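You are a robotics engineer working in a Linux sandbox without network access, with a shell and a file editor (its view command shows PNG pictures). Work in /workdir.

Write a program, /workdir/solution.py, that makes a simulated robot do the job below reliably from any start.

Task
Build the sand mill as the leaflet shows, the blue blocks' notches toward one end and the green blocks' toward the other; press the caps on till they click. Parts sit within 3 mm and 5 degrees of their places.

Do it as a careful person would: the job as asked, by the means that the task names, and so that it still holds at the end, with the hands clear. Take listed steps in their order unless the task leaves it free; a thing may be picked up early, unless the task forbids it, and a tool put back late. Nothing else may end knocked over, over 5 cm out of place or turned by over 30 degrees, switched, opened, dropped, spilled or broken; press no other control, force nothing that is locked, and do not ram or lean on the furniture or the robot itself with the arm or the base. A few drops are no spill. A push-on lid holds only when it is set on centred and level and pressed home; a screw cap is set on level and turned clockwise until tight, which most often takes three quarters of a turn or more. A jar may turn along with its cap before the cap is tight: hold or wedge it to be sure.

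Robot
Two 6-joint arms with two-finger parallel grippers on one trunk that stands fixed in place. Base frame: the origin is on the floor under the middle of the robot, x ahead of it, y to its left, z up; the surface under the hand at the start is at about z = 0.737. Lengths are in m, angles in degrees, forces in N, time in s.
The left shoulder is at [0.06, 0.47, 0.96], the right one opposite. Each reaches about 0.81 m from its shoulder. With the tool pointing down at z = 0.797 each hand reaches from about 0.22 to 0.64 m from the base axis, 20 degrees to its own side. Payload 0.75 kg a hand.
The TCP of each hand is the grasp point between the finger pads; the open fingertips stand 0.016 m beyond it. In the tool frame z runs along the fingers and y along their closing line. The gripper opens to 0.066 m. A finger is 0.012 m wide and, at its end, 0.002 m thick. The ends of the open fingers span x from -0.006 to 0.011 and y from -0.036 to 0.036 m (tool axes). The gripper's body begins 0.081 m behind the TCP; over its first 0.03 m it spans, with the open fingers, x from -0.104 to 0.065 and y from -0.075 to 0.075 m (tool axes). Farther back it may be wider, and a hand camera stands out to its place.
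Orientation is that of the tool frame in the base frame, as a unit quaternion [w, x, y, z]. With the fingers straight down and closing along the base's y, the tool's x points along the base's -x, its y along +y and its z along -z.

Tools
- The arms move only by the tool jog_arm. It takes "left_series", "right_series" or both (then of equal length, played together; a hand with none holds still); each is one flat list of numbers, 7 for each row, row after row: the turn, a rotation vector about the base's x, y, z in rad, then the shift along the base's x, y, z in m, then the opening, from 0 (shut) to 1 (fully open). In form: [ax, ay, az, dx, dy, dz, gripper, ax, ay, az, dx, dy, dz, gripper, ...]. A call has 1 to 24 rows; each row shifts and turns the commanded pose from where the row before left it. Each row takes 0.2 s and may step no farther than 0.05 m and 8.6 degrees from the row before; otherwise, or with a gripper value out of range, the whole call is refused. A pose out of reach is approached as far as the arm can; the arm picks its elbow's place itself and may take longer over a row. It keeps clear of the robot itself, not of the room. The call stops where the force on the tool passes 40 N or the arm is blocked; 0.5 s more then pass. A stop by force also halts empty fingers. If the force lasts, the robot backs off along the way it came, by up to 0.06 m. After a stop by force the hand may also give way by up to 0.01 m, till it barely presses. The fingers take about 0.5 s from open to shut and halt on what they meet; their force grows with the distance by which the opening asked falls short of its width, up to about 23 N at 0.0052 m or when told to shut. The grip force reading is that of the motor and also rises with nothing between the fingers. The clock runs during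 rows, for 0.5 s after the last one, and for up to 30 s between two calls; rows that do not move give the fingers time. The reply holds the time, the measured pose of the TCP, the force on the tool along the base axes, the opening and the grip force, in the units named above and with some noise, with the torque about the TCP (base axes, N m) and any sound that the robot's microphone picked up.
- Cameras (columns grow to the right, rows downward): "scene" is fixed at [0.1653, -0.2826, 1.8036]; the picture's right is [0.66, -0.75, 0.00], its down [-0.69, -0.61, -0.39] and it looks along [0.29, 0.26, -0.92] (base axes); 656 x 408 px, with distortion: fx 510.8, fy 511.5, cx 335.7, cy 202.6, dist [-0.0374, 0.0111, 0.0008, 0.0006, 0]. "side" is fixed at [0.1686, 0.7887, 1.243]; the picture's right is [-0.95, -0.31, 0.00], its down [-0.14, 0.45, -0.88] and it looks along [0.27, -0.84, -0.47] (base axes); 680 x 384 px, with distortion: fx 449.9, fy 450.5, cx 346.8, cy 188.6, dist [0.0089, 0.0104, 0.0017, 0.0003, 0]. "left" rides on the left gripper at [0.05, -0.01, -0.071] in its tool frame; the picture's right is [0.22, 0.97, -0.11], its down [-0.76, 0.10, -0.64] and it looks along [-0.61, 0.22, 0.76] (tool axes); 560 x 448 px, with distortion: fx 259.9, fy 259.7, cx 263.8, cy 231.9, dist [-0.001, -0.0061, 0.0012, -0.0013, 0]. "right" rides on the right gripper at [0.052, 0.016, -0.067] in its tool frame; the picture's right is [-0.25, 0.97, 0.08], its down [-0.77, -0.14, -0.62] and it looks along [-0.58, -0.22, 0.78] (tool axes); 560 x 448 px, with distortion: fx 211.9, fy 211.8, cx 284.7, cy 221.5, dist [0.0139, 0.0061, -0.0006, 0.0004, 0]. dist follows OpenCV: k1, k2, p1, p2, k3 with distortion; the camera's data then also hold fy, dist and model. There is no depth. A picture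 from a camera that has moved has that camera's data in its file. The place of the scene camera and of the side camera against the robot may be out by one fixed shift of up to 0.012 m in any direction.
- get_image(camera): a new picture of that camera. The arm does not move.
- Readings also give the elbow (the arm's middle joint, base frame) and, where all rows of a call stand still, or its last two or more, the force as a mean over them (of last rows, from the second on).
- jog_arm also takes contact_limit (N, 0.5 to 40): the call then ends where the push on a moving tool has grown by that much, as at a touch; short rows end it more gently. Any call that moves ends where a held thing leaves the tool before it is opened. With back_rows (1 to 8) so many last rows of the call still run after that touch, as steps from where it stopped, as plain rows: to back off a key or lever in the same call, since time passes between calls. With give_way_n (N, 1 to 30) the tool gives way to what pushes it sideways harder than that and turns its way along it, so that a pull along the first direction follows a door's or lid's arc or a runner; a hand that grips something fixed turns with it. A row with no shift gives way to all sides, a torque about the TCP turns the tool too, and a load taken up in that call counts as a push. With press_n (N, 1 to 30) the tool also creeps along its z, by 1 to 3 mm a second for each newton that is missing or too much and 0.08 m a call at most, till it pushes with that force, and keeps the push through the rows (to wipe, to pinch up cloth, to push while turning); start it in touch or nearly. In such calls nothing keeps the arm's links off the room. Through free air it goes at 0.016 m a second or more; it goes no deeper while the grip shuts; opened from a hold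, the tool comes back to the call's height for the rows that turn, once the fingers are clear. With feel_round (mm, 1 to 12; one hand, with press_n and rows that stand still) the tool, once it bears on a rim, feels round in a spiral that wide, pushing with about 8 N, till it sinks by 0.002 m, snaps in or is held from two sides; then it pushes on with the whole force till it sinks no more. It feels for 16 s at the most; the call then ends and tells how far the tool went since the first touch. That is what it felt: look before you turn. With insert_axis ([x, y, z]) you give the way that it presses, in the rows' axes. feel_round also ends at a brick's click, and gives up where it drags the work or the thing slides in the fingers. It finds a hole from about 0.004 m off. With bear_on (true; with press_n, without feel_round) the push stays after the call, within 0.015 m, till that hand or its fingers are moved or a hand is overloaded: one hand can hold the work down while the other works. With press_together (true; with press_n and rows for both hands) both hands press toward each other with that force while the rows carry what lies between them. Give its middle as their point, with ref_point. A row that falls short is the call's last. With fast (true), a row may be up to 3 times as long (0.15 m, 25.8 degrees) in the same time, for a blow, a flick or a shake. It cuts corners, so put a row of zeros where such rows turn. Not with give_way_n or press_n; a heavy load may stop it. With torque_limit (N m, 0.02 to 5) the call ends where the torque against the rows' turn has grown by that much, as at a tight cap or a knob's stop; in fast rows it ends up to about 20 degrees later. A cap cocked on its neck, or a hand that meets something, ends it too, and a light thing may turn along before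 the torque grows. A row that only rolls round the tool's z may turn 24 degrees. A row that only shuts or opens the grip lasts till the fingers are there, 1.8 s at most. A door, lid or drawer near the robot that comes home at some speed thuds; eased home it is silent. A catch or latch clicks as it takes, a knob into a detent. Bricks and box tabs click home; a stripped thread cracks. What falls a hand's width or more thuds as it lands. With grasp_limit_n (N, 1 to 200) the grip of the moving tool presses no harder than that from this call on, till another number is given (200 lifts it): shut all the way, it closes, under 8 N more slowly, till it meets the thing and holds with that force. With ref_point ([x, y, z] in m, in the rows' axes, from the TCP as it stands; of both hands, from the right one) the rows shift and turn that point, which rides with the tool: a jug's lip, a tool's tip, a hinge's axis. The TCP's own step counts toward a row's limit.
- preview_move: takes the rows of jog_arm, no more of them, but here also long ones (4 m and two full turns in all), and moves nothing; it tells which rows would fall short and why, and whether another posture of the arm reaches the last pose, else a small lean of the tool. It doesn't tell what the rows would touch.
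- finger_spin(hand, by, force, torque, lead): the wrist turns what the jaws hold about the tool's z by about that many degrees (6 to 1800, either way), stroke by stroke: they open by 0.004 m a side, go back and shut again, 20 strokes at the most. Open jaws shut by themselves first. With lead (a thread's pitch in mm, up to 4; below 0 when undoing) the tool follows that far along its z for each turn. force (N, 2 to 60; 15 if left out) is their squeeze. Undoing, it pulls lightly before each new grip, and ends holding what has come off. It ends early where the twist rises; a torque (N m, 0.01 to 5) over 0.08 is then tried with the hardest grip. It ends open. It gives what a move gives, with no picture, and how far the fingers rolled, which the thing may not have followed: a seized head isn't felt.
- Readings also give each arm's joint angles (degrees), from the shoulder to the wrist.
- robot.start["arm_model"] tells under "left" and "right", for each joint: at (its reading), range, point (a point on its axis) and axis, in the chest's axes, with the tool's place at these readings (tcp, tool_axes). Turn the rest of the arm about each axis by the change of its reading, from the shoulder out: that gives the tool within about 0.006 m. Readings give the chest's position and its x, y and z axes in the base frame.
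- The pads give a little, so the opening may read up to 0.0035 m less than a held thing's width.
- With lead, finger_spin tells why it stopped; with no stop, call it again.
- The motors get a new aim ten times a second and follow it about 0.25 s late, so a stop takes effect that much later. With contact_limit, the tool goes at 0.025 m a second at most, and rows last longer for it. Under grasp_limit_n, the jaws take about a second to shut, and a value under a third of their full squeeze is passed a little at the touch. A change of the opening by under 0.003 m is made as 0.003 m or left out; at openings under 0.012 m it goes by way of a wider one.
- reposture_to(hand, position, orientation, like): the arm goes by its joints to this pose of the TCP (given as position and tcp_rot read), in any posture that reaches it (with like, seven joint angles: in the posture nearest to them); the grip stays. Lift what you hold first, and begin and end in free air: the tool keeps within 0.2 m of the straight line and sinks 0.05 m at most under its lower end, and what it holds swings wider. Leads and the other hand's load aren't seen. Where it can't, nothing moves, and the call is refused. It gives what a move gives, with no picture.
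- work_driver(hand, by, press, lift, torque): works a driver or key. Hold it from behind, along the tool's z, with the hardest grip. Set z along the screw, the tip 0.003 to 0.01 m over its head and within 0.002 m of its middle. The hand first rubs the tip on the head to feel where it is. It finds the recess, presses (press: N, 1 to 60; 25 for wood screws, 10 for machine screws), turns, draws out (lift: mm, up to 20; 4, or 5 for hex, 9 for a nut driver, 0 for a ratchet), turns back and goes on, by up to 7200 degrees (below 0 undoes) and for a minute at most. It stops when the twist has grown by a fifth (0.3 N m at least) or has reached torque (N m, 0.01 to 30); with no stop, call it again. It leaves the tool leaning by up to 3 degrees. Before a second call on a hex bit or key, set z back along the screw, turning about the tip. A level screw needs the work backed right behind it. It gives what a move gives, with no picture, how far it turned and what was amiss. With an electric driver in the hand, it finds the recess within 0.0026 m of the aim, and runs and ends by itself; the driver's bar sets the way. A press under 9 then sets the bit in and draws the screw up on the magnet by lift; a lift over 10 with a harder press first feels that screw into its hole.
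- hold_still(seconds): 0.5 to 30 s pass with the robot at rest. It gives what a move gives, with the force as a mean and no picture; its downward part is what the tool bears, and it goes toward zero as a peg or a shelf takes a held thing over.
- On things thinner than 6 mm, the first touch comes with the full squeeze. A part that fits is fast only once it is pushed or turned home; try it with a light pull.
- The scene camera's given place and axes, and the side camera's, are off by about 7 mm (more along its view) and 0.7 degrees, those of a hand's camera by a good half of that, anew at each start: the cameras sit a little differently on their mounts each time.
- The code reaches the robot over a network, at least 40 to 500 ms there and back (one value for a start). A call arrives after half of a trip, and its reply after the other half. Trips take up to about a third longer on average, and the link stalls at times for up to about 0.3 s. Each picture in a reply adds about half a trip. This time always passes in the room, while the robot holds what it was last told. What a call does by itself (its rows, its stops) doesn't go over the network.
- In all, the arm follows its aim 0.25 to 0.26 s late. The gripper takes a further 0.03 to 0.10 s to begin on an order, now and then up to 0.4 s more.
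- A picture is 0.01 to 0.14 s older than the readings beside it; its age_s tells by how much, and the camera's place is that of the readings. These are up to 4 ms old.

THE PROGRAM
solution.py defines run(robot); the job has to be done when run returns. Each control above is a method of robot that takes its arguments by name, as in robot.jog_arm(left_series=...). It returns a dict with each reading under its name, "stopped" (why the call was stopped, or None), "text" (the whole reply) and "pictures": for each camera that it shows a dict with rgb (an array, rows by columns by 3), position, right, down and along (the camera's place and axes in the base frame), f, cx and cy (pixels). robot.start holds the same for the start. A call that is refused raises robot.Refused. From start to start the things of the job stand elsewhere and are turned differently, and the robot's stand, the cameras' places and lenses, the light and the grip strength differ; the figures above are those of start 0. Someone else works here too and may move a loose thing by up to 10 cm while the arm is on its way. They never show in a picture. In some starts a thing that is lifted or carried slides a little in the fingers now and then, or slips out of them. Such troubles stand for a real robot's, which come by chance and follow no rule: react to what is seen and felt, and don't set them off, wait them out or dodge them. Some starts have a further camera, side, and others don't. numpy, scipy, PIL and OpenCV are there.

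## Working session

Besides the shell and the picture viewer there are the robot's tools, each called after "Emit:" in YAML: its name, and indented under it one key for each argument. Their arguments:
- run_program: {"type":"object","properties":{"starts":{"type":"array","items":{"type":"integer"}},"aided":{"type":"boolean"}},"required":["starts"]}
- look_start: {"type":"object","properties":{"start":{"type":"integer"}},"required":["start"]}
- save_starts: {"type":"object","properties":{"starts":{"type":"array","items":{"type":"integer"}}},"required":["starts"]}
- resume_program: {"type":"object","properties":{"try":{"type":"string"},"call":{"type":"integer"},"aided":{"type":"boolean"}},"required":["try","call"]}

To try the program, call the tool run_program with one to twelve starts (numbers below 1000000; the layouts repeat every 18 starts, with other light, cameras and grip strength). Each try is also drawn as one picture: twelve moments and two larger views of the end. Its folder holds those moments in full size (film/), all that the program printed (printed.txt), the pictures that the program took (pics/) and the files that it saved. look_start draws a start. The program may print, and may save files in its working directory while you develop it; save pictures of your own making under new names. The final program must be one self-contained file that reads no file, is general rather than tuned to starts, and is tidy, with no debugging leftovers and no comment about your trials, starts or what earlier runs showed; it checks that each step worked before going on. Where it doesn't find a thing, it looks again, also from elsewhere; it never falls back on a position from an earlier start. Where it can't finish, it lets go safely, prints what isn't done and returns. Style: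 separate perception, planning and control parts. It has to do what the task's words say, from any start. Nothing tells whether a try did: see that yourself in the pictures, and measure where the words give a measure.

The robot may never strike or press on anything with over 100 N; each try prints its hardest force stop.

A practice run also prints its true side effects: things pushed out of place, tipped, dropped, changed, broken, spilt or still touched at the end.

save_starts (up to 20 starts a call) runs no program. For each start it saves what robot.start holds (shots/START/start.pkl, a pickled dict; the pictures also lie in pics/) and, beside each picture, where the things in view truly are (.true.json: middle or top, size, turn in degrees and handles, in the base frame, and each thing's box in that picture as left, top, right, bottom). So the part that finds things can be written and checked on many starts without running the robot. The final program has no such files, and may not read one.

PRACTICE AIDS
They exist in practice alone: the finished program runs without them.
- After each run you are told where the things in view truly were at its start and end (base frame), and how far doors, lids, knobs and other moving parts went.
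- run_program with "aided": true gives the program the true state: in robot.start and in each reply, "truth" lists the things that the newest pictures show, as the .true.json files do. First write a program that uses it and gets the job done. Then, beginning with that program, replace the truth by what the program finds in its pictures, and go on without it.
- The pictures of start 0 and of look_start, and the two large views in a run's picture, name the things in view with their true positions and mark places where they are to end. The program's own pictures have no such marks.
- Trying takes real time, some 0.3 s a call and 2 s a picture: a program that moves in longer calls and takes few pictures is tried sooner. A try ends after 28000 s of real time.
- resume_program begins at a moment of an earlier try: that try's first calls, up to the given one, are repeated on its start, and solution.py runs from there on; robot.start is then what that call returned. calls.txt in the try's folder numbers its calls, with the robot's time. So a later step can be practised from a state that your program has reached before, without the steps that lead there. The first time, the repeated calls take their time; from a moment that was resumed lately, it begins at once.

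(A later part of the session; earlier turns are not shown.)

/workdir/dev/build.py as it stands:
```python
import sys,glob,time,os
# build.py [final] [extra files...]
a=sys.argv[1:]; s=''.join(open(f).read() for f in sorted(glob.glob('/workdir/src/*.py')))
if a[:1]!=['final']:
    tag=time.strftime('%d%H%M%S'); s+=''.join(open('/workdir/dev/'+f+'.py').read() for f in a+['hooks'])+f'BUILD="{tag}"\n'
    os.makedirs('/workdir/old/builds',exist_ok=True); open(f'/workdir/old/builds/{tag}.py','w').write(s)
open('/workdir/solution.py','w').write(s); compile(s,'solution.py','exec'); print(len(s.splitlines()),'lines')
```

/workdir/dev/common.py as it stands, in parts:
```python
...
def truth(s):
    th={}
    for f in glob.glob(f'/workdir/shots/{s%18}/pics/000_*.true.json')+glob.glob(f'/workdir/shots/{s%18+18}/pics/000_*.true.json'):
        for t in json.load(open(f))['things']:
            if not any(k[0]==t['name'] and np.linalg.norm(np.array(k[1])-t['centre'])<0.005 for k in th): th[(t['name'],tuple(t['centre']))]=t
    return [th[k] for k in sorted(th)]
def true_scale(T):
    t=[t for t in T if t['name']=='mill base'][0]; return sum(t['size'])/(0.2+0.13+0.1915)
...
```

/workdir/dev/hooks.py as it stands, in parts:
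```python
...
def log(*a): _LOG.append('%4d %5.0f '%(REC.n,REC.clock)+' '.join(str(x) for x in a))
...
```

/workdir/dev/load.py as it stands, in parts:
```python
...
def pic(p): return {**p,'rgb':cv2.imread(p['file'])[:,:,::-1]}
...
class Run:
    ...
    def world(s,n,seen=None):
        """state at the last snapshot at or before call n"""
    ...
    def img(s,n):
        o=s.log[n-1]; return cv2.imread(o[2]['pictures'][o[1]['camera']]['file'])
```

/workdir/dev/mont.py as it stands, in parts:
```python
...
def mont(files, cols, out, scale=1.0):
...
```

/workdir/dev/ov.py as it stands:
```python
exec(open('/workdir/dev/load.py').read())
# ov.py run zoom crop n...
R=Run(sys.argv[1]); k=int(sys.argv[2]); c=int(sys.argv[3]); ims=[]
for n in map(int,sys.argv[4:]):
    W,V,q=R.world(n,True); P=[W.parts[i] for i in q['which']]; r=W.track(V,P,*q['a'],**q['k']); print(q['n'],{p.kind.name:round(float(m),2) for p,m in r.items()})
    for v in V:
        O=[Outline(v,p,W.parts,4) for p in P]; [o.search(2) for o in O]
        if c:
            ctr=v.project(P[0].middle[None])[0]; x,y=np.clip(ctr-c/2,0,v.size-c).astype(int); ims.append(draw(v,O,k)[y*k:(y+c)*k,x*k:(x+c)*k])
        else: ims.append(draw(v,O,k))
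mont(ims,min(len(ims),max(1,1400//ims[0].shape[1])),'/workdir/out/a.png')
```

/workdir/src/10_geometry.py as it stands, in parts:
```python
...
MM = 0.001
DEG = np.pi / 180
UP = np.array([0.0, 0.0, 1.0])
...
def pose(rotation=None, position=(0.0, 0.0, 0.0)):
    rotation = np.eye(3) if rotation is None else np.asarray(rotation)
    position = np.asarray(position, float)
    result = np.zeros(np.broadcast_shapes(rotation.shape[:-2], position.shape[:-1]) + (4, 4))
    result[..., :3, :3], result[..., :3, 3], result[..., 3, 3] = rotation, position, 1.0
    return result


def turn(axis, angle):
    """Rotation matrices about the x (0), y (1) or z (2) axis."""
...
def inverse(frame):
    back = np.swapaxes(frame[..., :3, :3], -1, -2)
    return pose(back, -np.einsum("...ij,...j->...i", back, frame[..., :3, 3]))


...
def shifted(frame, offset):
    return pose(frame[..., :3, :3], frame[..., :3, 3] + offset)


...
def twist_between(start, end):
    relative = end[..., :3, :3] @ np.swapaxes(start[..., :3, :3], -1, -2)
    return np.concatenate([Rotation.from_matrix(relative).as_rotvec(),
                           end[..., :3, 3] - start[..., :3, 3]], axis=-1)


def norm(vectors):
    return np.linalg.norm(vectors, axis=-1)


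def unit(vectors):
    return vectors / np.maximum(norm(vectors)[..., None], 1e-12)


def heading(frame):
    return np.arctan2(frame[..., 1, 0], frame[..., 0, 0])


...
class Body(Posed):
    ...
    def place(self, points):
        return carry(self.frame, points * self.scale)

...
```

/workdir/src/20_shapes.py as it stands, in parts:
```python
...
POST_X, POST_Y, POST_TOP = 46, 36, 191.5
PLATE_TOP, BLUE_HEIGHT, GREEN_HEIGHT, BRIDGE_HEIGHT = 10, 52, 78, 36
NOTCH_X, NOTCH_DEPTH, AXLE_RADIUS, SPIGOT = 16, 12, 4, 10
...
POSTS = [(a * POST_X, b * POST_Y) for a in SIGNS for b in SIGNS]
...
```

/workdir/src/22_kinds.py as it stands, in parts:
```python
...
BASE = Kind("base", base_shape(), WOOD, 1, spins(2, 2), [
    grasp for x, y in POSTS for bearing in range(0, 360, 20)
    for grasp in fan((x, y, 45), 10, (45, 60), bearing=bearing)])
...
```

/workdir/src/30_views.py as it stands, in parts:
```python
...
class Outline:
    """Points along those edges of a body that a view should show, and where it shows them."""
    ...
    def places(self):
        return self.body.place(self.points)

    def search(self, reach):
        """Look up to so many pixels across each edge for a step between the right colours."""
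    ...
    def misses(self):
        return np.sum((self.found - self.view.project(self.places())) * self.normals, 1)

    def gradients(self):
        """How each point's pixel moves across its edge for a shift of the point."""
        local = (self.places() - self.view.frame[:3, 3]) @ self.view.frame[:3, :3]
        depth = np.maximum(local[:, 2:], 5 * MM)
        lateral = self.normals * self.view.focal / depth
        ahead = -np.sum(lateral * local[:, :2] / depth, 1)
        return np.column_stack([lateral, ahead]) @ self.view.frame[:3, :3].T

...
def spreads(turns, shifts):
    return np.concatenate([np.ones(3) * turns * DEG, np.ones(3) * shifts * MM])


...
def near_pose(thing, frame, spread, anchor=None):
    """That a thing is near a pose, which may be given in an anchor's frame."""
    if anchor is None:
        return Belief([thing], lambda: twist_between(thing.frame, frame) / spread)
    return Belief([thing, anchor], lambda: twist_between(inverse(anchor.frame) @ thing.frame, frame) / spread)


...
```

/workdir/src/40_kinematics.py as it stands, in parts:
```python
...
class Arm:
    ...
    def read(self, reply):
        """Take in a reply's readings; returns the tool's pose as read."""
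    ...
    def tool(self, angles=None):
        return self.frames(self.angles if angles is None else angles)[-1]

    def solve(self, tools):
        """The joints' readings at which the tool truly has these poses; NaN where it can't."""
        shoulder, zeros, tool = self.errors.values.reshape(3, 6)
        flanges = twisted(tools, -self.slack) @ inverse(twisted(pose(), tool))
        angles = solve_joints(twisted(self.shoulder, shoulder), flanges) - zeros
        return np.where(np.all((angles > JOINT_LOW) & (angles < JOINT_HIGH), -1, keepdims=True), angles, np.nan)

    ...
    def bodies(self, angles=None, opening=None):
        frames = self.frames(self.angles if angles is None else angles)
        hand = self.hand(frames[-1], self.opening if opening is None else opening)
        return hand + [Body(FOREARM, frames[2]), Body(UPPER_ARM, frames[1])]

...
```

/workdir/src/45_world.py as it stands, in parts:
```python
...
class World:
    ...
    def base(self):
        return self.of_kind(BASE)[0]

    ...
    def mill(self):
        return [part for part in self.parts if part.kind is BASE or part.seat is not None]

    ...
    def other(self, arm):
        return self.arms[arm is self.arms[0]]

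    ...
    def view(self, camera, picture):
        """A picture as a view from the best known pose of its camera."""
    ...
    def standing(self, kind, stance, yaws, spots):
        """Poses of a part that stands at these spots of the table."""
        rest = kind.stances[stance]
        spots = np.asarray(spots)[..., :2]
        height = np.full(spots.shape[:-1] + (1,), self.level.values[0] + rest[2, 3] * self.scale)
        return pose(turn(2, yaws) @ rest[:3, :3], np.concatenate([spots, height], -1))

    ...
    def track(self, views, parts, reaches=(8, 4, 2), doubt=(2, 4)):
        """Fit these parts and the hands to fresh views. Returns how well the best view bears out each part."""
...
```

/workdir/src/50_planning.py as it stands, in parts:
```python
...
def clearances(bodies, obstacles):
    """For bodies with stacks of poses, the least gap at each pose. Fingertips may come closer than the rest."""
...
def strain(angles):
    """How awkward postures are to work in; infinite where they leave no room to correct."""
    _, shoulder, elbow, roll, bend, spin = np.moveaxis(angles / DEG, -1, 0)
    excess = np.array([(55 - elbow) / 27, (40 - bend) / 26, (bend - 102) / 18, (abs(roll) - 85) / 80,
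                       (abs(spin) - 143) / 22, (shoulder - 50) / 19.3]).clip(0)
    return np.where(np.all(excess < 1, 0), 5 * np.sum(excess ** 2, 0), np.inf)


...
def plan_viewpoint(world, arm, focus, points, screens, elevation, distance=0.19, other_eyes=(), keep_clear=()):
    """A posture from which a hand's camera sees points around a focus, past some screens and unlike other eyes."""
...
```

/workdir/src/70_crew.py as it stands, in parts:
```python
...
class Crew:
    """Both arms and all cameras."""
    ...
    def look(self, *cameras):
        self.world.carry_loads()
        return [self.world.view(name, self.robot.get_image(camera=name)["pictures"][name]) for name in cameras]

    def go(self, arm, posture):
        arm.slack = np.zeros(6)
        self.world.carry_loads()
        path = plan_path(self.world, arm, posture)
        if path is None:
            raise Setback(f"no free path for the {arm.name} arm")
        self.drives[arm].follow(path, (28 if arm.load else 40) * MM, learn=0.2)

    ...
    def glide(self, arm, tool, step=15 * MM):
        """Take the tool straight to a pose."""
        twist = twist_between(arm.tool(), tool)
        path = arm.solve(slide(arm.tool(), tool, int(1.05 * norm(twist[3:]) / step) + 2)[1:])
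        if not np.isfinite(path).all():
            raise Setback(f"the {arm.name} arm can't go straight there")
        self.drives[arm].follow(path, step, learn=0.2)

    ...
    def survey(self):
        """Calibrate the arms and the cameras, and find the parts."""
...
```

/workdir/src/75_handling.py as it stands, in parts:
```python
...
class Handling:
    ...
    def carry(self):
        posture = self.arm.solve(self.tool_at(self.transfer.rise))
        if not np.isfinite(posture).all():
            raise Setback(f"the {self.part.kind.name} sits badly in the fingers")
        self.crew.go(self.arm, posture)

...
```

View /workdir/out/a.png

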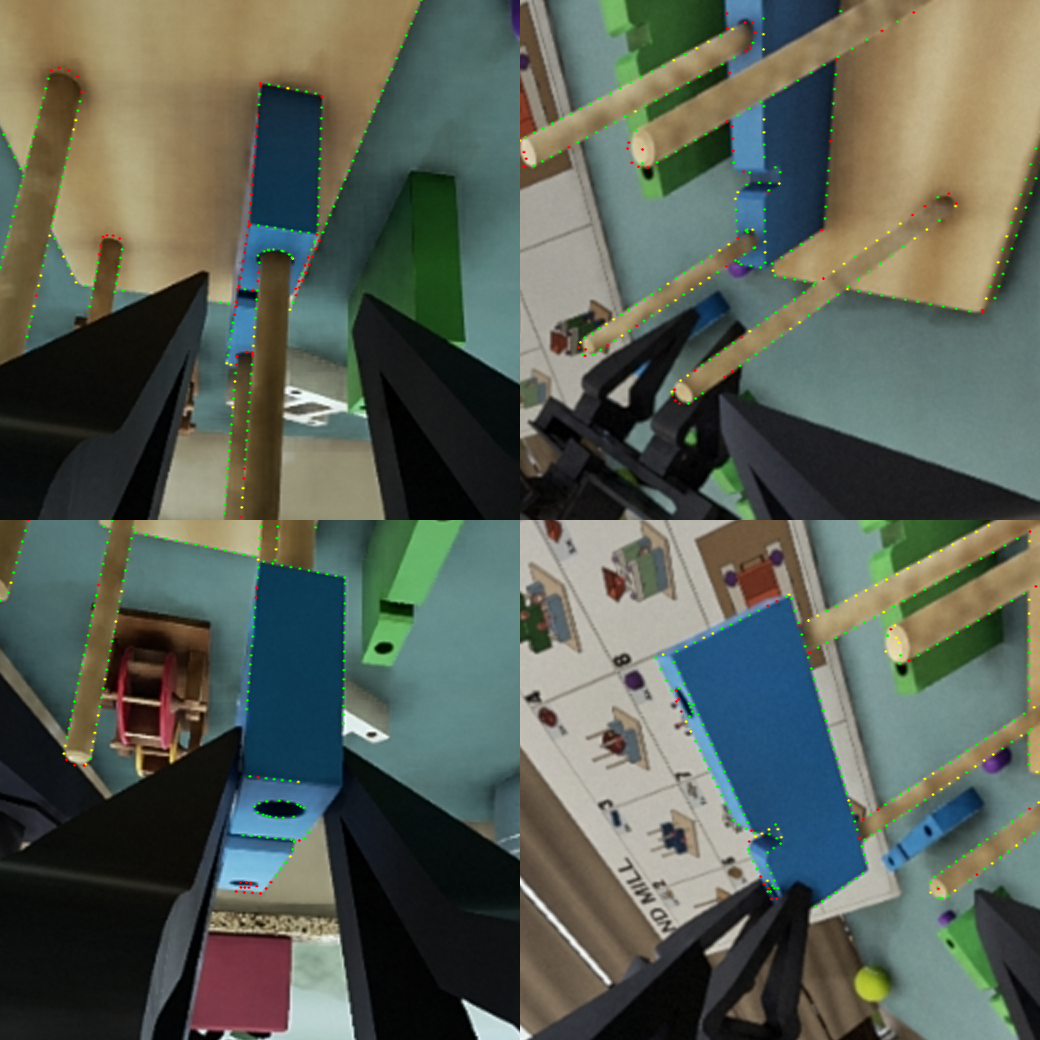

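```bash
cd /workdir && export OMP_NUM_THREADS=1 OPENBLAS_NUM_THREADS=1 && sed -i 's/BRIDGE_HEIGHT = 10, 52/BRIDGE_HEIGHT = 16, 52/' src/20_shapes.py && cat > dev/fit_base.py <<'E'
exec(open('/workdir/dev/load.py').read())
names='plx ply plz botz px py pr tipz tipr'.split()
def D(p):
    p=p/MM; x,y,z=p.T; plate=(abs(x)>70)|(abs(y)>50); c=np.c_[np.sign(x)*POST_X,np.sign(y)*POST_Y,z]; rad=unit(p-c); X,Y,Z=np.eye(3); tip=z>POST_TOP-3.1
    f=lambda m,v:m[:,None]*v
    return np.stack([f(plate*x/100,X),f(plate*y/65,Y),f(plate*(z>8),Z),f(plate*(z<8),Z),f(~plate*np.sign(x),X),f(~plate*np.sign(y),Y),f(~plate*~tip,rad),f(tip,Z),f(tip,rad)],1)*MM
for r in sys.argv[1:]:
    R=Run(r); H=0; b=0; sc=true_scale(truth(int(r.split('_')[-1]))); K={}
    for q in R.snaps:
        if 'views' not in q: continue
        W,V,q=R.world(q['n'],True); P=[W.parts[i] for i in q['which']]
        if W.base not in P or len(W.mill())>5: continue
        W.track(V,P,*q['a'],**q['k'])
        for v in V:
            o=Outline(v,W.base,W.parts); o.search(2)
            if len(o.points)<60: continue
            g=o.gradients(); m=o.misses(); w=np.sqrt(o.quality)/(1+(m/1.0)**2)
            A=np.einsum('nkj,nj->nk',D(o.points)*W.scale,g@W.base.frame[:3,:3])*w[:,None]; B=np.hstack([np.cross(o.places()-v.frame[:3,3],g),g])*w[:,None]*spreads(0.3,1); m=m*w
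            S=np.linalg.inv(B.T@B+np.eye(6)); H=H+A.T@A-A.T@B@S@B.T@A; b=b+A.T@m-A.T@B@S@B.T@m
    x=np.linalg.solve(H+np.eye(len(names))*3,b); print(r,round(W.scale/sc,4),dict(zip(names,x.round(2).tolist())))
E
python3 dev/fit_base.py 15 3; grep -A200 "TRANSFER" runs/014_start3/log.txt | tail -42 | head -32| cut -c1-190; tail -22 runs/014_start8/log.txt | head -12
```

```text
15 0.9954 {'plx': -0.19, 'ply': -0.25, 'plz': -0.26, 'botz': 0.14, 'px': 0.03, 'py': 0.08, 'pr': 0.03, 'tipz': 0.2, 'tipr': 0.07}
3 0.9963 {'plx': -0.15, 'ply': -0.14, 'plz': -0.61, 'botz': 0.0, 'px': 0.01, 'py': 0.04, 'pr': 0.08, 'tipz': 0.13, 'tipr': 0.18}
  80 195 see lr blu 0.89 d[-0. -0. -0. -0.2 0.2 0.3] e[1.5 2.8 -3. ]0.9 bas 0.92 d[0. 0.5 -0.6] e[1.9 1.9 -1.5]0.0 slack[-0.3 0.1 -2.6]
  84 203 settle 4 [0.5 -0.1 0. -0.5 -0.5 -1.1]
  86 203 see lr blu 0.93 d[-0. 0.2 -0.1 0.6 -0.2 -0.5] e[1.4 3.4 -3.2]0.1 bas 0.91 d[0.1 -0.6 0.9] e[1.4 2.7 -1.6]0.1 slack[0.1 -0.2 -1.4]
  87 207 glide z981 miss [0.9 0.6 0. -2.2 0.2 -5.4] F [5.3 -3.6 8.1]
  89 207 see lr blu 0.86 d[-0.1 -0.9 -0.1 -0.9 0.1 0. ] e[0.9 3. -3.9]0.1 bas 0.94 d[-0. 0.2 -0.1] e[1.6 2.6 -1.6]0.1 slack[0.2 -0.2 -1.3]
  90 210 glide z992 miss [0.1 -0.2 -0. 0.5 0.1 1.9] F [1.3 0.3 -5.4]
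  90 210 align
  90 210 settle 0 [0.1 -0.2 -0. 0.7 0.2 1.8]
  92 210 see lr blu 0.89 d[0. -0.1 0. -0.1 0.1 0.1] e[1. 2.9 -3.5]0.1 bas 0.93 d[-0. 0.1 -0.1] e[1.7 2.5 -1.6]0.1 slack[0.2 -0.3 -1.5]
  93 213 glide z981 miss [0.2 0.2 -0. -0.2 0.2 0.5] F [1. -2. 2.6]
  95 213 see lr blu 0.89 d[-0.1 -0. -0. 0. -0. -0.1] e[1.2 2.8 -3.8]0.1 bas 0.94 d[-0. -0. 0.] e[1.7 2.6 -1.6]0.1 slack[0.2 -0.3 -1.5]
  96 217 glide z956 miss [0. -0.2 0.2 -0.2 0.6 -1.3] F [1.4 -1.8 3.6]
  97 219 glide z932 miss [0.2 -0.2 0.1 0. 0.6 -1.7] F [0.8 -1.6 3.4]
  98 221 glide z909 miss [0. -0.2 -0.1 -0.5 0.1 -0.7] F [1.6 -1.4 2.4]
  99 222 glide z884 miss [0.2 0.1 -0. -0.5 0.7 -1.3] F [1.8 -0.6 3. ]
 100 224 glide z861 miss [0.1 -0. -0. -0.1 -0. -0.1] F [1.3 -1.9 2.1]
 101 226 glide z836 miss [0.4 0.3 0.2 -0.9 0.9 -6.5] F [1.8 -1.3 10.1]
 102 228 glide z818 miss [1. 0.7 0.2 -3.1 1.3 -24.6] F [-5.1 7.9 27.3]
 104 228 see lr blu 0.67 d[0.4 -2.2 -1.1 -3.3 -0.7 -1.3] e[2. 4. -5.3]0.1 bas 0.98 d[1.4 3.9 -0.4] e[1.6 3.1 -1.5]0.5 slack[0.6 -0.9 -3.3]
 104 228 release
 105 232 grip 34.2 -> 33.7
 108 234 see lr blu 0.04 d[-0.1 -0. 0.6 -1.4 0.3 -0.1] e[-15.8 -52.1 -8. ]-24.9 bas 0.24 d[0.6 -1.4 -0.1] e[-20.8 -36.9 -1.6]-24.9 slack[0.3 -0.5 -2.3]
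 108 234 !!SETBACK the blue block isn't where it was
 108 234 Traceback (most recent call last):
  File "solution.py", line 2034, in run
    try: _run(REC)
         ~~~~^^^^^
  File "solution.py", line 1954, in run
    handling.insert()
    ~~~~~~~~~~~~~~~^^
  File "solution.py", line 2000, in g
    r=f(*a,**k)
         ~~~~^^^^^
  File "solution.py", line 1946, in run
    prepare_site(crew)
    ~~~~~~~~~~~~^^^^^^
  File "solution.py", line 1937, in prepare_site
    handling.take()
    ~~~~~~~~~~~~~^^
  File "solution.py", line 1818, in take
    self.crew.glide(self.arm, shifted(self.arm.tool(), self.transfer.lift * UP), 12 * MM)
    ~~~~~~~~~~~~~~~^^^^^^^^^^^^^^^^^^^^^^^^^^^^^^^^^^^^^^^^^^^^^^^^^^^^^^^^^^^^^^^^^^^^^^
  File "solution.py", line 2000, in g
    r=f(*a,**k)
```

```bash
cd /workdir && export OMP_NUM_THREADS=1 OPENBLAS_NUM_THREADS=1 && grep TRANSFER runs/014_start3/log.txt; sed -n 8,16p runs/014_start8/log.txt; ls runs/014_start3/film; python3 - <<'E'
exec(open('/workdir/dev/load.py').read())
R=Run('3'); W,V,q=R.world(104,False); a=W.arms[0]
print([(clearances([b],[W.base])*1000).round() for b in a.bodies(a.angles[None])],inverse(W.base.frame)@a.tool())
F=sorted(glob.glob(R.d+'/film/*'))
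mont([R.img(103),R.img(104),R.img(107),R.img(108)],2,'out/a.png')
E
```

```text
  50 113 TRANSFER blue block left seat cost 5.4 from [308.6 231.2] to [431.8 -58.6] spot [32. 0. 44.] tilt 29 lean 0
  50 101 TRANSFER blue block left table cost 2.1 from [344.5 109.9] to [370. 340.] spot [0. 0. 36.] tilt 0 lean 0
  50 101 seize
  52 136 see l blu 0.97 d[-0.1 0. 0.3] e[-1.5 1.2 -1.1]-0.6 slack[-0. -0. -0.5]
  53 139 glide z789 miss [0.3 0.3 0.2 -0.7 -0. -1.4] F [1.4 -1.3 2.8]
  54 139 see l blu 0.95 d[0.2 -0. -0.2] e[-1.5 0.9 -1.1]-0.4 slack[0. 0. -0.5]
  54 139 settle 0 [0.4 0.3 0.4 -0.7 -0.3 -1.5]
  55 141 grip 0.0 -> 18.7
  56 144 ## ['stopped in row 6 (left hand): the held thing left the tool; the commanded pose is now the measured one']
  56 144 !!SETBACK the left arm stopped short: stopped in row 6 (left hand): the held thing left the tool; the commanded pose is now the measured one
00_0s.png
01_9s.png
02_30s.png
03_44s.png
04_62s.png
05_81s.png
06_96s.png
07_147s.png
08_167s.png
09_188s.png
10_222s.png
11_236s.png
[array([9.]), array([8.]), array([10.]), array([9.]), array([50.]), array([50.])] [[-0.85  0.02 -0.53  0.04]
 [ 0.03  1.   -0.   -0.04]
 [ 0.53 -0.02 -0.85  0.1 ]
 [ 0.    0.    0.    1.  ]]
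```

View /workdir/out/a.png

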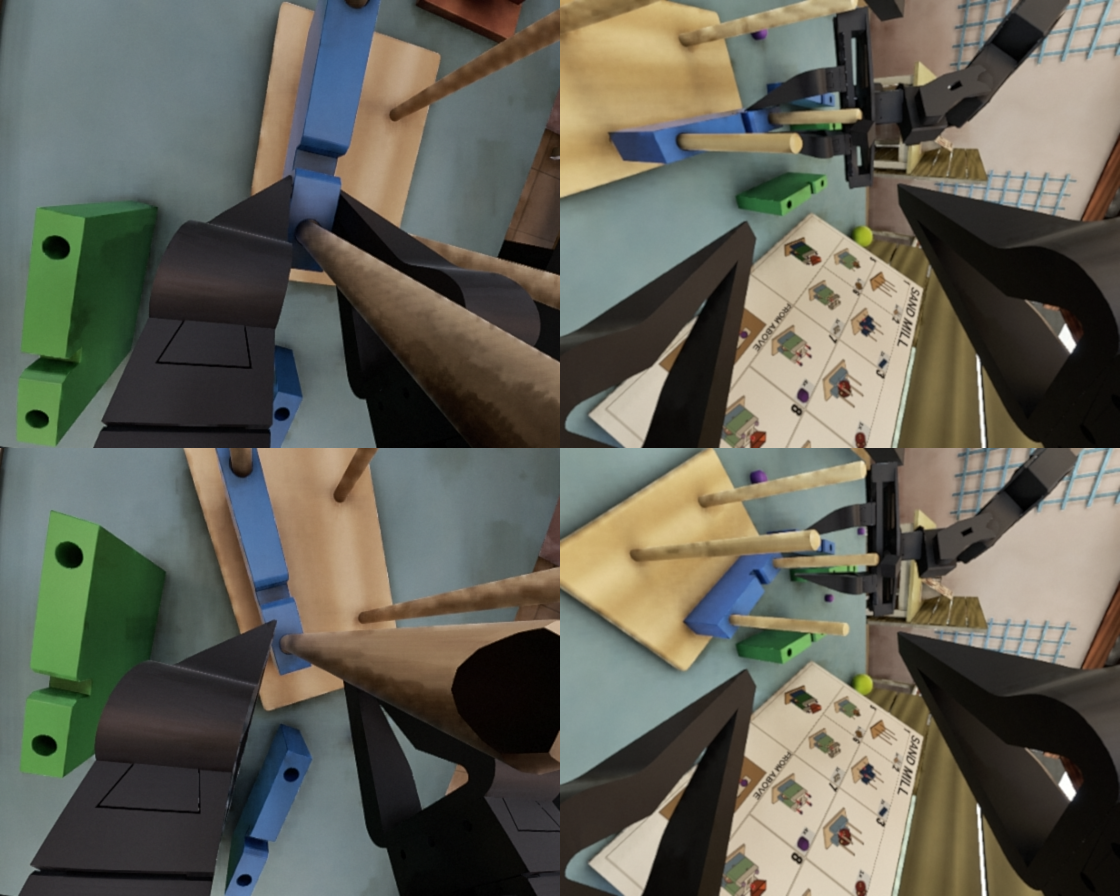

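```bash
cd /workdir && export OMP_NUM_THREADS=1 OPENBLAS_NUM_THREADS=1 && python3 - <<'E'
exec(open('/workdir/dev/load.py').read())
R=Run('3'); W,V,q=R.world(104,False); a=W.arms[0]; print('mount',a.mount[:3,3]/MM)
P=np.array([(x,y,POST_TOP) for x,y in POSTS])*MM
for n in (100,101,102,105,106):
    a.read(R.log[n-1][2]); 
    if n==106:
        W.base.frame=W.standing(BASE,0,heading(W.base.frame)+25.5*DEG,(0.4206,-0.023)); V=[W.view(c,pic(R.log[m-1][2]['pictures'][c])) for c,m in(('left',107),('right',108))]; W.parts=[W.base]; print(W.track(V,[W.base]).values())
    print(n,R.log[n-1][2]['left_force'],'tops in tool',carry(inverse(a.tool()),W.base.place(P))[2:].ravel()/MM,'cam',carry(inverse(a.tool()@a.mount),W.base.place(P))[2]/MM,'up',a.tool()[2,:3])
# closest approach of posts to the lens in start 15
R=Run('15')
for q in R.snaps:
    if q.get('step')=='release':
        W,V,_=R.world(q['n'],False); a=[a for a in W.arms if a.load][0]; pts=np.concatenate([np.linspace(p*(1,1,0),p,100) for p in P]); L=carry(inverse(a.tool()),W.base.place(pts))-a.mount[:3,3]; k=norm(L).argmin(); print(q['n'],a.load.kind.name,a.mount[:3,3]/MM,L[k]/MM,norm(L[k])/MM,'cam',L[k]@a.mount[:3,:3]/MM)
E
grep -A34 "TRANSFER red" runs/014_start15/log.txt | tail -22 | cut -c1-180; cat start0/pics/000_left.json | head -40 | tr -d ' \n'
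```

```text
mount [ 54.72 -25.04 -76.72]
100 [1.3, -1.9, 2.1] tops in tool [ 34.45  -2.78 -68.22  35.97  69.96 -67.92] cam [15.82 13.38 23.44] up [ 0.52 -0.01 -0.86]
101 [1.8, -1.3, 10.1] tops in tool [ 43.62  -2.65 -84.28  45.58  70.09 -84.04] cam [18.94 17.09  5.6 ] up [ 0.52 -0.01 -0.85]
102 [-5.1, 7.9, 27.3] tops in tool [ 44.04  -1.09 -84.16  46.19  71.64 -84.3 ] cam [20.54 16.98  5.73] up [ 0.53 -0.02 -0.85]
105 [2.5, -1.8, 3.0] tops in tool [  55.64   -2.04 -102.96   56.88   70.71 -103.14] cam [ 23.35  20.48 -15.91] up [ 0.52 -0.01 -0.85]
dict_values([np.float64(0.7770700636942676)])
106 [8.5, -8.9, -2.5] tops in tool [ 49.6   -5.48 -66.71  77.81  59.43 -49.79] cam [17.16  0.74 14.64] up [ 0.52 -0.01 -0.85]
83 blue block [ 56.19 -13.35 -72.75] [-77.67  13.6   50.23] 93.49218234210237 cam [-4.38 26.26 89.62]
119 blue block [ 62.88  18.07 -77.54] [-84.13 -17.63  49.26] 99.0708849840853 cam [ 6.53 39.04 90.82]
145 red wheel [ 62.88  18.07 -77.54] [-18.67  14.48  -1.26] 23.664820429811854 cam [18.38 13.28  6.77]
175 green block [ 62.88  18.07 -77.54] [ 25.09 -18.1   50.94] 59.60298975050474 cam [-19.79 -47.66  29.82]
207 green block [ 56.19 -13.35 -72.75] [30.87 13.27 46.38] 57.272499366618284 cam [ 15.59 -52.31  17.35]
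233 yellow wheel [ 62.88  18.07 -77.54] [-28.42  16.16  61.6 ] 69.74101000297834 cam [ 26.9  -17.11  62.03]
263 bridge [ 62.88  18.07 -77.54] [-26.01   3.44  71.57] 76.22948767806191 cam [ 14.74 -23.12  71.13]
311 cap [ 56.19 -13.35 -72.75] [ 9.25 28.17 23.33] 37.726349961455846 cam [ 27.76 -19.56  16.42]
 137 257 align
 138 258 settle 1 [0. -0.1 -0.1 -0.4 -0.8 0.3]
 140 258 see rl red 0.56 d[0.1 -0.5 -0. 0. -0. 0. ] e[-5.6 -0.4 -3.9] bas 0.94 d[0. -0.5 0.2] e[-5.8 0.2 0.4]-0.1 slack[-0.3 0.7 -3.5]
 141 260 glide z834 miss [0.2 -0. -0. -0.7 -0.5 2.2] F [1. 1.8 4.2]
 143 260 see rl red 0.51 d[-0. -0.4 -0. -0.1 0. -0. ] e[-5.5 0. -3.2] bas 0.93 d[0. 0.2 0.2] e[-5.6 0.4 0.3]-0.1 slack[-0.5 0.6 -3.4]
 145 260 see rl red 0.49 d[0.1 -0.3 0.1 0. -0.1 0.1] e[-5.6 0.1 -3.3] bas 0.94 d[0. -0. -0.] e[-5.6 0.4 0.3]-0.1 slack[-0.5 0.6 -3.5]
 145 260 release
 146 263 grip 47.1 -> 47.1
 149 265 see rl red 0.51 d[0. 0.1 -0. -0.1 -0. 0.8] e[-5.9 -0. -4.4] bas 0.94 d[-0. -0.2 -0. ] e[-5.8 0.3 0.2]-0.1 slack[-0.4 0.8 -2.7]
 149 265 TRANSFER green block right seat cost 2.2 from [453. -132.1] to [389.1 -85.8] spot [32. 0. 62.] tilt 15 lean 0
 149 265 seize
 152 274 see r gre 0.96 d[0.1 -0. 0.2] e[-6. -0.9 -0. ]-0.2 slack[0. -0. -0.8]
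 153 276 glide z808 miss [0.1 0.2 0.1 -1. 1.1 0.8] F [-7.6 -5.4 2.7]
 154 276 see r gre 0.97 d[0.1 0.1 -0.3] e[-5.9 -1.2 -0.1]-0.1 slack[-0. 0. -0.6]
 154 276 settle 0 [0. 0.1 0.3 -0.8 0.7 0.5]
 155 277 grip 0.0 -> 17.7
 156 279 glide z843 miss [0.2 -0.4 -0.3 0.8 -0. 4.2] F [0.6 0.7 -6.7]
 157 279 see r gre 0.93 d[-0.5 0.1 -0.8 0.5 0.5 0. ] e[-5.7 -0.9 -0.1]-0.4 slack[-0. 0. -0.4]
 157 279 insert
 157 279 carry
 161 288 see rl gre 0.94 d[0.9 0. 0.2 0. -0.9 -0.2] e[-5.4 -1.1 -1.4]0.1 bas 0.93 d[0.1 0.8 -0. ] e[-5.1 0.3 0.3]-0.0 slack[0.1 0.6 -1.2]
 162 289 glide z988 miss [0.3 -0.2 0.3 -0.3 0. 3.3] F [9.1 8.7 -0.6]
{"position":[0.3319,0.219,1.1054],"right":[-0.2143,0.9689,0.1233],"down":[0.772,0.0907,0.6291],"along":[0.5984,0.2299,-0.7675],"f":259.9,"cx":263.8,"cy":231.9,"fy":259.7,"dist":[-0.001,-0.0061,0.0012,-0.0013,0],"model":"radial","age_s":0.118}
```

```bash
cd /workdir && export OMP_NUM_THREADS=1 OPENBLAS_NUM_THREADS=1 && cat > dev/exp_cam.py <<'E'

def run(robot):
    crew=Crew(robot); W=crew.world; given=[a.mount for a in W.arms]; crew.survey()
    arm=W.arms[int(given[1][0,3]>0.055)]; obs=W.other(arm); base=W.base
    def tool(post,yaw,p): 
        top=base.place(np.array([[*post,POST_TOP]])*MM)[0]; Rm=turn(2,yaw)@turn(1,np.pi)@turn(2,np.pi); return pose(Rm,top-Rm@(np.array(p)*MM))
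    opts=[]
    for post in POSTS:
        for dy in(-15,0,15):
            yaw=heading(base.frame)+np.arctan2(-post[1],-post[0])+dy*DEG
            opts.append((float(strain(arm.solve(np.array([tool(post,yaw,(x,y,z)) for x in(30,85) for y in(-50,50) for z in(-30,-100)]))).max()),post,yaw))
    c,post,yaw=min(opts); print(arm.name,c,post)
    crew.drives[arm].opening=0.02; crew.go(arm,arm.solve(tool(post,yaw,(55,0,30))))
    top=base.place(np.array([[*post,POST_TOP]])*MM)[0]
    keep=[b for x in(30,85) for y in(-50,50) for z in(-30,-100) for b in arm.bodies(arm.solve(tool(post,yaw,(x,y,z))))]
    crew.go(obs,plan_viewpoint(W,obs,top-0.04*UP,base.place(np.array([(x,y,z) for x,y in POSTS for z in(20,190)])*MM),arm.bodies(arm.solve(tool(post,yaw,(55,0,-80)))),30,0.22,keep_clear=keep))
    out=[]; stands=W.stands; y0=round(given[W.arms.index(arm)][1,3]/MM)
    for i,x in enumerate(range(34,84,8)):
        for y in list(range(y0-32,y0+33,8))[::1-2*(i%2)]:
            crew.glide(arm,tool(post,yaw,(x,y,-40))); f0=base.frame
            for z in(-66,-76,-86,-98):
                T=tool(post,yaw,(x,y,z)); crew.glide(arm,T,8*MM); lag=(arm.tool()-T)[2,3]/MM
                if lag>4.5: break
            W.stands=lambda p,*a: near_pose(p,p.frame,spreads(3,8)); m=W.track(crew.look(obs.name),[base],(20,10,5,3,2))[base]; W.stands=stands
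            p=carry(inverse(arm.tool()),base.place(np.array([[*post,POST_TOP]])*MM))[0]/MM; moved=norm(twist_between(f0,base.frame)/spreads(1,2))
            out.append([x,y,z,*p,lag,m,moved]); log('PROBE',np.array(out[-1]))
            crew.glide(arm,shifted(arm.tool(),(-40-p[2])*MM*UP))
            if moved>1 or m<0.6:
                base.frame=W.standing(BASE,0,heading(base.frame),base.frame[:3,3]); W.track(crew.look(obs.name),[base],(20,10,5,3,2),(5,10))
            else: base.frame=f0
            __import__('pickle').dump((np.array(out),given[W.arms.index(arm)],arm.mount),open('probe.pkl','wb'))
E
python3 dev/build.py exp_cam
```

```text
2073 lines
```

Emit:
run_program:
  starts: [3,15,0]
  aided: true

```text
start 3: the program ran to its end; ended at 891 s after 491 calls; force stops 0; side effects: none; picture: runs/015_start3/film.png
truly, at the start (base frame, m): mill base middle [0.394, -0.065, 0.84], turned 97.0 degrees; blue side block middle [0.309, 0.228, 0.77], turned -57.0 degrees; blue side block middle [0.393, 0.169, 0.77], turned 86.0 degrees; green side block middle [0.437, 0.218, 0.783], turned -86.0 degrees; green side block middle [0.53, 0.075, 0.783], turned -86.0 degrees; red paddle wheel middle [0.335, -0.259, 0.796], turned 95.0 degrees; yellow paddle wheel middle [0.344, -0.356, 0.796], turned 95.0 degrees; mill bridge middle [0.559, -0.313, 0.761], turned 9.0 degrees; sand hopper middle [0.563, -0.52, 0.772], turned 113.0 degrees; post cap middle [0.34, 0.495, 0.753], turned 133.0 degrees; post cap middle [0.495, 0.286, 0.753], turned 97.0 degrees; post cap middle [0.318, 0.096, 0.753], turned -173.0 degrees; post cap middle [0.556, 0.155, 0.753], turned 151.0 degrees; wheel rest middle [0.339, -0.305, 0.773], turned -85.0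 degrees; tennis ball middle [0.784, 0.441, 0.778], turned -59.0 degrees
truly, at the end (base frame, m): mill base middle [0.392, -0.066, 0.84], turned 97.0 degrees; blue side block middle [0.309, 0.228, 0.77], turned -57.0 degrees; blue side block middle [0.393, 0.169, 0.77], turned 86.0 degrees; green side block middle [0.437, 0.218, 0.783], turned -86.0 degrees; green side block middle [0.53, 0.075, 0.783], turned -86.0 degrees; red paddle wheel middle [0.335, -0.259, 0.796], turned 95.0 degrees; yellow paddle wheel middle [0.344, -0.356, 0.796], turned 95.0 degrees; mill bridge middle [0.559, -0.313, 0.761], turned 9.0 degrees; sand hopper middle [0.563, -0.52, 0.772], turned 113.0 degrees; post cap middle [0.34, 0.495, 0.753], turned 133.0 degrees; post cap middle [0.495, 0.286, 0.753], turned 97.0 degrees; post cap middle [0.318, 0.096, 0.753], turned -173.0 degrees; post cap middle [0.556, 0.155, 0.753], turned 151.0 degrees; wheel rest middle [0.339, -0.305, 0.773], turned -85.0 degrees; leaflet middle [0.733, 0.012, 0.869], turned -83.0 degrees
truly, parts that move: sand pail handle turns from 93 (shut) to -93 (open) degrees: 93 at the start, 93 to 93 on the way, 93 at the end
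left 1.7346205069091325 (46, 36)
cpu 39 pics 94 calls 491 setbacks 0

start 15: the program ran to its end; ended at 676 s after 492 calls; force stops 0; side effects: none; picture: runs/015_start15/film.png
truly, at the start (base frame, m): mill base middle [0.362, -0.082, 0.83], turned -97.0 degrees; blue side block middle [0.371, 0.187, 0.766], turned -84.0 degrees; blue side block middle [0.542, 0.064, 0.766], turned 33.0 degrees; green side block middle [0.456, 0.17, 0.778], turned -50.0 degrees; green side block middle [0.459, -0.131, 0.778], turned 88.0 degrees; red paddle wheel middle [0.3, -0.288, 0.79], turned 84.0 degrees; yellow paddle wheel middle [0.291, -0.376, 0.79], turned 84.0 degrees; mill bridge middle [0.436, -0.341, 0.759], turned -39.0 degrees; sand hopper middle [0.39, -0.533, 0.768], turned 81.0 degrees; post cap middle [0.22, 0.07, 0.751], turned -101.0 degrees; post cap middle [0.223, 0.303, 0.751], turned 161.0 degrees; post cap middle [0.464, -0.002, 0.751], turned 17.0 degrees; post cap middle [0.567, 0.186, 0.751], turned -32.0 degrees; wheel rest middle [0.296, -0.329, 0.769], turned -96.0 degrees
truly, at the end (base frame, m): mill base middle [0.366, -0.082, 0.83], turned -94.0 degrees; blue side block middle [0.371, 0.187, 0.766], turned -84.0 degrees; blue side block middle [0.542, 0.064, 0.766], turned 33.0 degrees; green side block middle [0.456, 0.17, 0.778], turned -50.0 degrees; green side block middle [0.46, -0.129, 0.778], turned 90.0 degrees; red paddle wheel middle [0.3, -0.288, 0.79], turned 84.0 degrees; yellow paddle wheel middle [0.291, -0.376, 0.79], turned 84.0 degrees; mill bridge middle [0.436, -0.341, 0.759], turned -39.0 degrees; sand hopper middle [0.39, -0.533, 0.768], turned 81.0 degrees; post cap middle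 [0.22, 0.07, 0.751], turned -101.0 degrees; post cap middle [0.223, 0.303, 0.751], turned 161.0 degrees; post cap middle [0.464, -0.002, 0.751], turned 17.0 degrees; post cap middle [0.567, 0.186, 0.751], turned -32.0 degrees; wheel rest middle [0.296, -0.329, 0.769], turned -96.0 degrees; leaflet middle [0.736, -0.046, 0.881], turned -95.0 degrees
truly, parts that move: sand pail handle turns from 93 (shut) to -93 (open) degrees: 93 at the start, 93 to 93 on the way, 93 at the end
right 0.0 (-46, -36)
cpu 38 pics 95 calls 492 setbacks 0

start 0: the program ran to its end; ended at 702 s after 510 calls; force stops 0; side effects: none; picture: runs/015_start0/film.png
truly, at the start (base frame, m): mill base middle [0.377, -0.01, 0.833], turned -62.0 degrees; blue side block middle [0.289, 0.177, 0.763], turned -85.0 degrees; blue side block middle [0.431, 0.239, 0.763], turned 83.0 degrees; green side block middle [0.478, 0.324, 0.776], turned -95.0 degrees; green side block middle [0.634, 0.086, 0.776], turned -90.0 degrees; red paddle wheel middle [0.397, -0.208, 0.789], turned 86.0 degrees; yellow paddle wheel middle [0.39, -0.305, 0.789], turned 86.0 degrees; mill bridge middle [0.613, -0.37, 0.755], turned -53.0 degrees; sand hopper middle [0.511, -0.446, 0.765], turned 68.0 degrees; post cap middle [0.529, 0.256, 0.746], turned 139.0 degrees; post cap middle [0.4, 0.375, 0.746], turned -60.0 degrees; post cap middle [0.612, 0.226, 0.746], turned 66.0 degrees; post cap middle [0.343, 0.298, 0.746], turned -147.0 degrees; wheel rest middle [0.394, -0.253, 0.766], turned -94.0 degrees
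truly, at the end (base frame, m): mill base middle [0.37, -0.012, 0.833], turned -64.0 degrees; blue side block middle [0.289, 0.177, 0.763], turned -85.0 degrees; blue side block middle [0.431, 0.239, 0.763], turned 83.0 degrees; green side block middle [0.478, 0.324, 0.776], turned -95.0 degrees; green side block middle [0.634, 0.086, 0.776], turned -90.0 degrees; red paddle wheel middle [0.397, -0.208, 0.789], turned 86.0 degrees; yellow paddle wheel middle [0.39, -0.305, 0.789], turned 86.0 degrees; mill bridge middle [0.613, -0.37, 0.755], turned -53.0 degrees; sand hopper middle [0.511, -0.446, 0.765], turned 68.0 degrees; post cap middle [0.529, 0.256, 0.746], turned 139.0 degrees; post cap middle [0.4, 0.375, 0.746], turned -60.0 degrees; post cap middle [0.612, 0.226, 0.746], turned 66.0 degrees; post cap middle [0.343, 0.298, 0.746], turned -147.0 degrees; wheel rest middle [0.394, -0.253, 0.766], turned -94.0 degrees; leaflet middle [0.772, 0.054, 0.868], turned -87.0 degrees
truly, parts that move: sand pail handle turns from 93 (shut) to -93 (open) degrees: 93 at the start, 93 to 93 on the way, 93 at the end
left 0.06192423767783075 (46, 36)
cpu 43 pics 111 calls 510 setbacks 0
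```

```bash
cd /workdir; python3 - <<'E'
import pickle,numpy as np
np.set_printoptions(precision=1,suppress=True)
for s in(3,15,0):
    O,g,m=pickle.load(open(f'runs/015_start{s}/probe.pkl','rb')); print(s,'given',g[:3,3]*1e3,'true',m[:3,3]*1e3)
    Y=sorted(set(O[:,1])); print('   ',*['%11d'%y for y in Y])
    for x in sorted(set(O[:,0])):
        r=[]
        for y in Y:
            o=O[(O[:,0]==x)&(O[:,1]==y)][0]; d=o[3:5]-o[:2]
            r.append('%11s'%(('%d,%d,%d'%tuple(o[3:6].round()) if o[6]>4.5 else '>%d,%d'%tuple(o[3:5].round()) if o[8]>1 else '.')+'?'*int(o[7]<.6)))
        print(int(x),'',*r)
E
```

```text
3 given [ 48.8 -20.  -71.2] true [ 54.7 -25.  -76.7]
            -52         -44         -36         -28         -20         -12          -4           4          12
34            .           .           .           .           .  34,-11,-79   33,-1,-82           .           .
42            .           .           .           .  40,-20,-75  41,-11,-76   40,-4,-78           .           .
50            .           .           .           .  50,-20,-69  49,-11,-69   47,-2,-73           .           .
58            .           .     >58,-36           .  58,-25,-78  58,-13,-69      >57,-1           .           .
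66      >66,-51           .           .           .     >67,-19           .           .           .           .
74      >73,-51           .           .     >74,-28           .           .           .           .      >74,12
82            .           .           .     >81,-26           .           .      >81,-4           .           .
15 given [ 57.1  14.1 -72.8] true [ 62.9  18.1 -77.5]
            -18         -10          -2           6          14          22          30          38          46
34            .           .       >36,1    34,4,-80   34,14,-80           .           .           .           .
42            .           .           .    41,5,-79   40,13,-77           .           .           .           .
50            .           .           .    47,5,-73   47,12,-72   49,24,-70           .           .           .
58            .           .           .       >57,1   58,15,-68   60,22,-75           .           .           .
66            .           .           .           .           .           .           .      >67,39           .
74            .           .      >75,-1           .           .           .           .      >76,40           .
82            .           .           .           .           .           .           .           .           .
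0 given [ 49.2 -10.6 -72.2] true [ 48.4  -7.7 -68.3]
            -43         -35         -27         -19         -11          -3           5          13          21
34            .           .     >34,-26           .  33,-12,-80   33,-3,-84           .           .      >34,22
42            .           .           .  39,-20,-79   39,-9,-79   41,-2,-86           .           .           .
50            .           .     >48,-28  49,-19,-69  45,-10,-74   47,-1,-75           .           .           .
58            .           .     >56,-30  61,-24,-78  57,-13,-68       >57,0       >58,4      >58,14           .
66      >66,-44           .           .     >67,-20     >70,-15           .           .           .           .
74      >75,-44     >74,-36           .     >74,-19     >75,-11      >74,-3           .      >74,12      >74,20
82      >82,-43           .     >82,-27           .           .      >82,-3           .      >82,12      >82,22
```

```bash
cd /workdir && export OMP_NUM_THREADS=1 OPENBLAS_NUM_THREADS=1 && python3 - <<'E'
exec(open('/workdir/dev/load.py').read())
R=Run('14_8')
for n in(55,56): o=R.log[n-1]; print(np.array(o[1]['left_series']).reshape(-1,7)[:,3:].T*1000); print([l for l in o[2]['text'].split('\n') if l.startswith(('left_p','left_g','left_f','clock'))])
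mont([R.img(54),sorted(glob.glob(R.d+'/film/*'))[-1]],2,'out/a.png')
E
```

```text
[[0. 0. 0.]
 [0. 0. 0.]
 [0. 0. 0.]
 [0. 0. 0.]]
['clock: 140.7', 'left_position: [0.3468, 0.1084, 0.7931]', 'left_force: [1.1, -1.1, 3.2]', 'left_grip_width: 0.0187', 'left_finger_force: 32.4']
[[ 6.36 -0.38 -0.4  -0.4  -0.39  0.  ]
 [-5.71  0.18  0.17  0.17  0.17  0.  ]
 [15.68  8.78  8.78  8.78  8.78  0.  ]
 [ 0.    0.    0.    0.    0.    0.  ]]
['clock: 143.8', 'left_position: [0.3464, 0.1081, 0.8288]', 'left_force: [1.7, -2.9, -0.1]', 'left_grip_width: 0.0', 'left_finger_force: 25.3']
```

View /workdir/out/a.png

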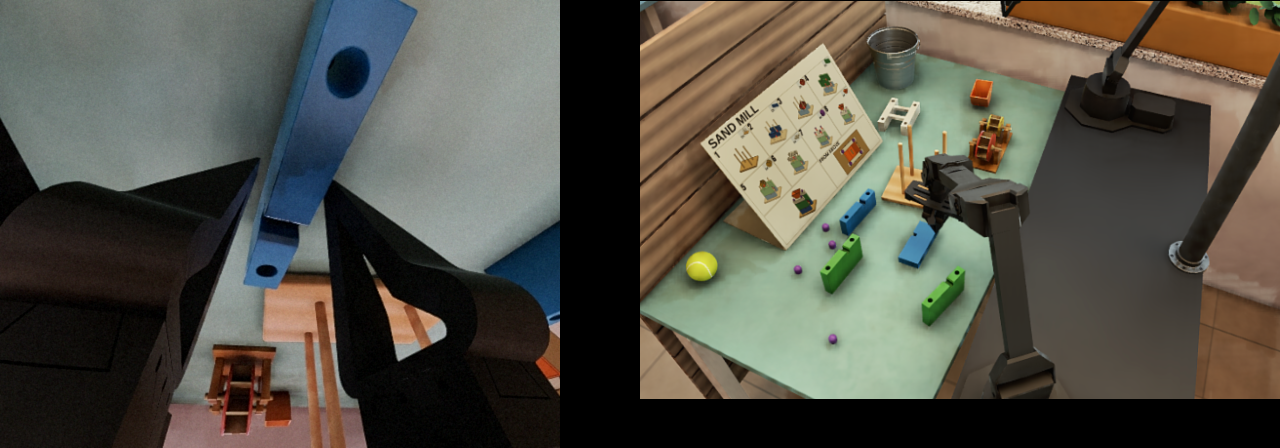

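```bash
cd /workdir && export OMP_NUM_THREADS=1 OPENBLAS_NUM_THREADS=1 && python3 dev/ov.py 14_15 2 230 127 140 233
```

```text
126 {'red wheel': 0.78}
140 {'red wheel': 0.54, 'base': 0.75}
233 {'yellow wheel': 0.65, 'base': 0.89}
```

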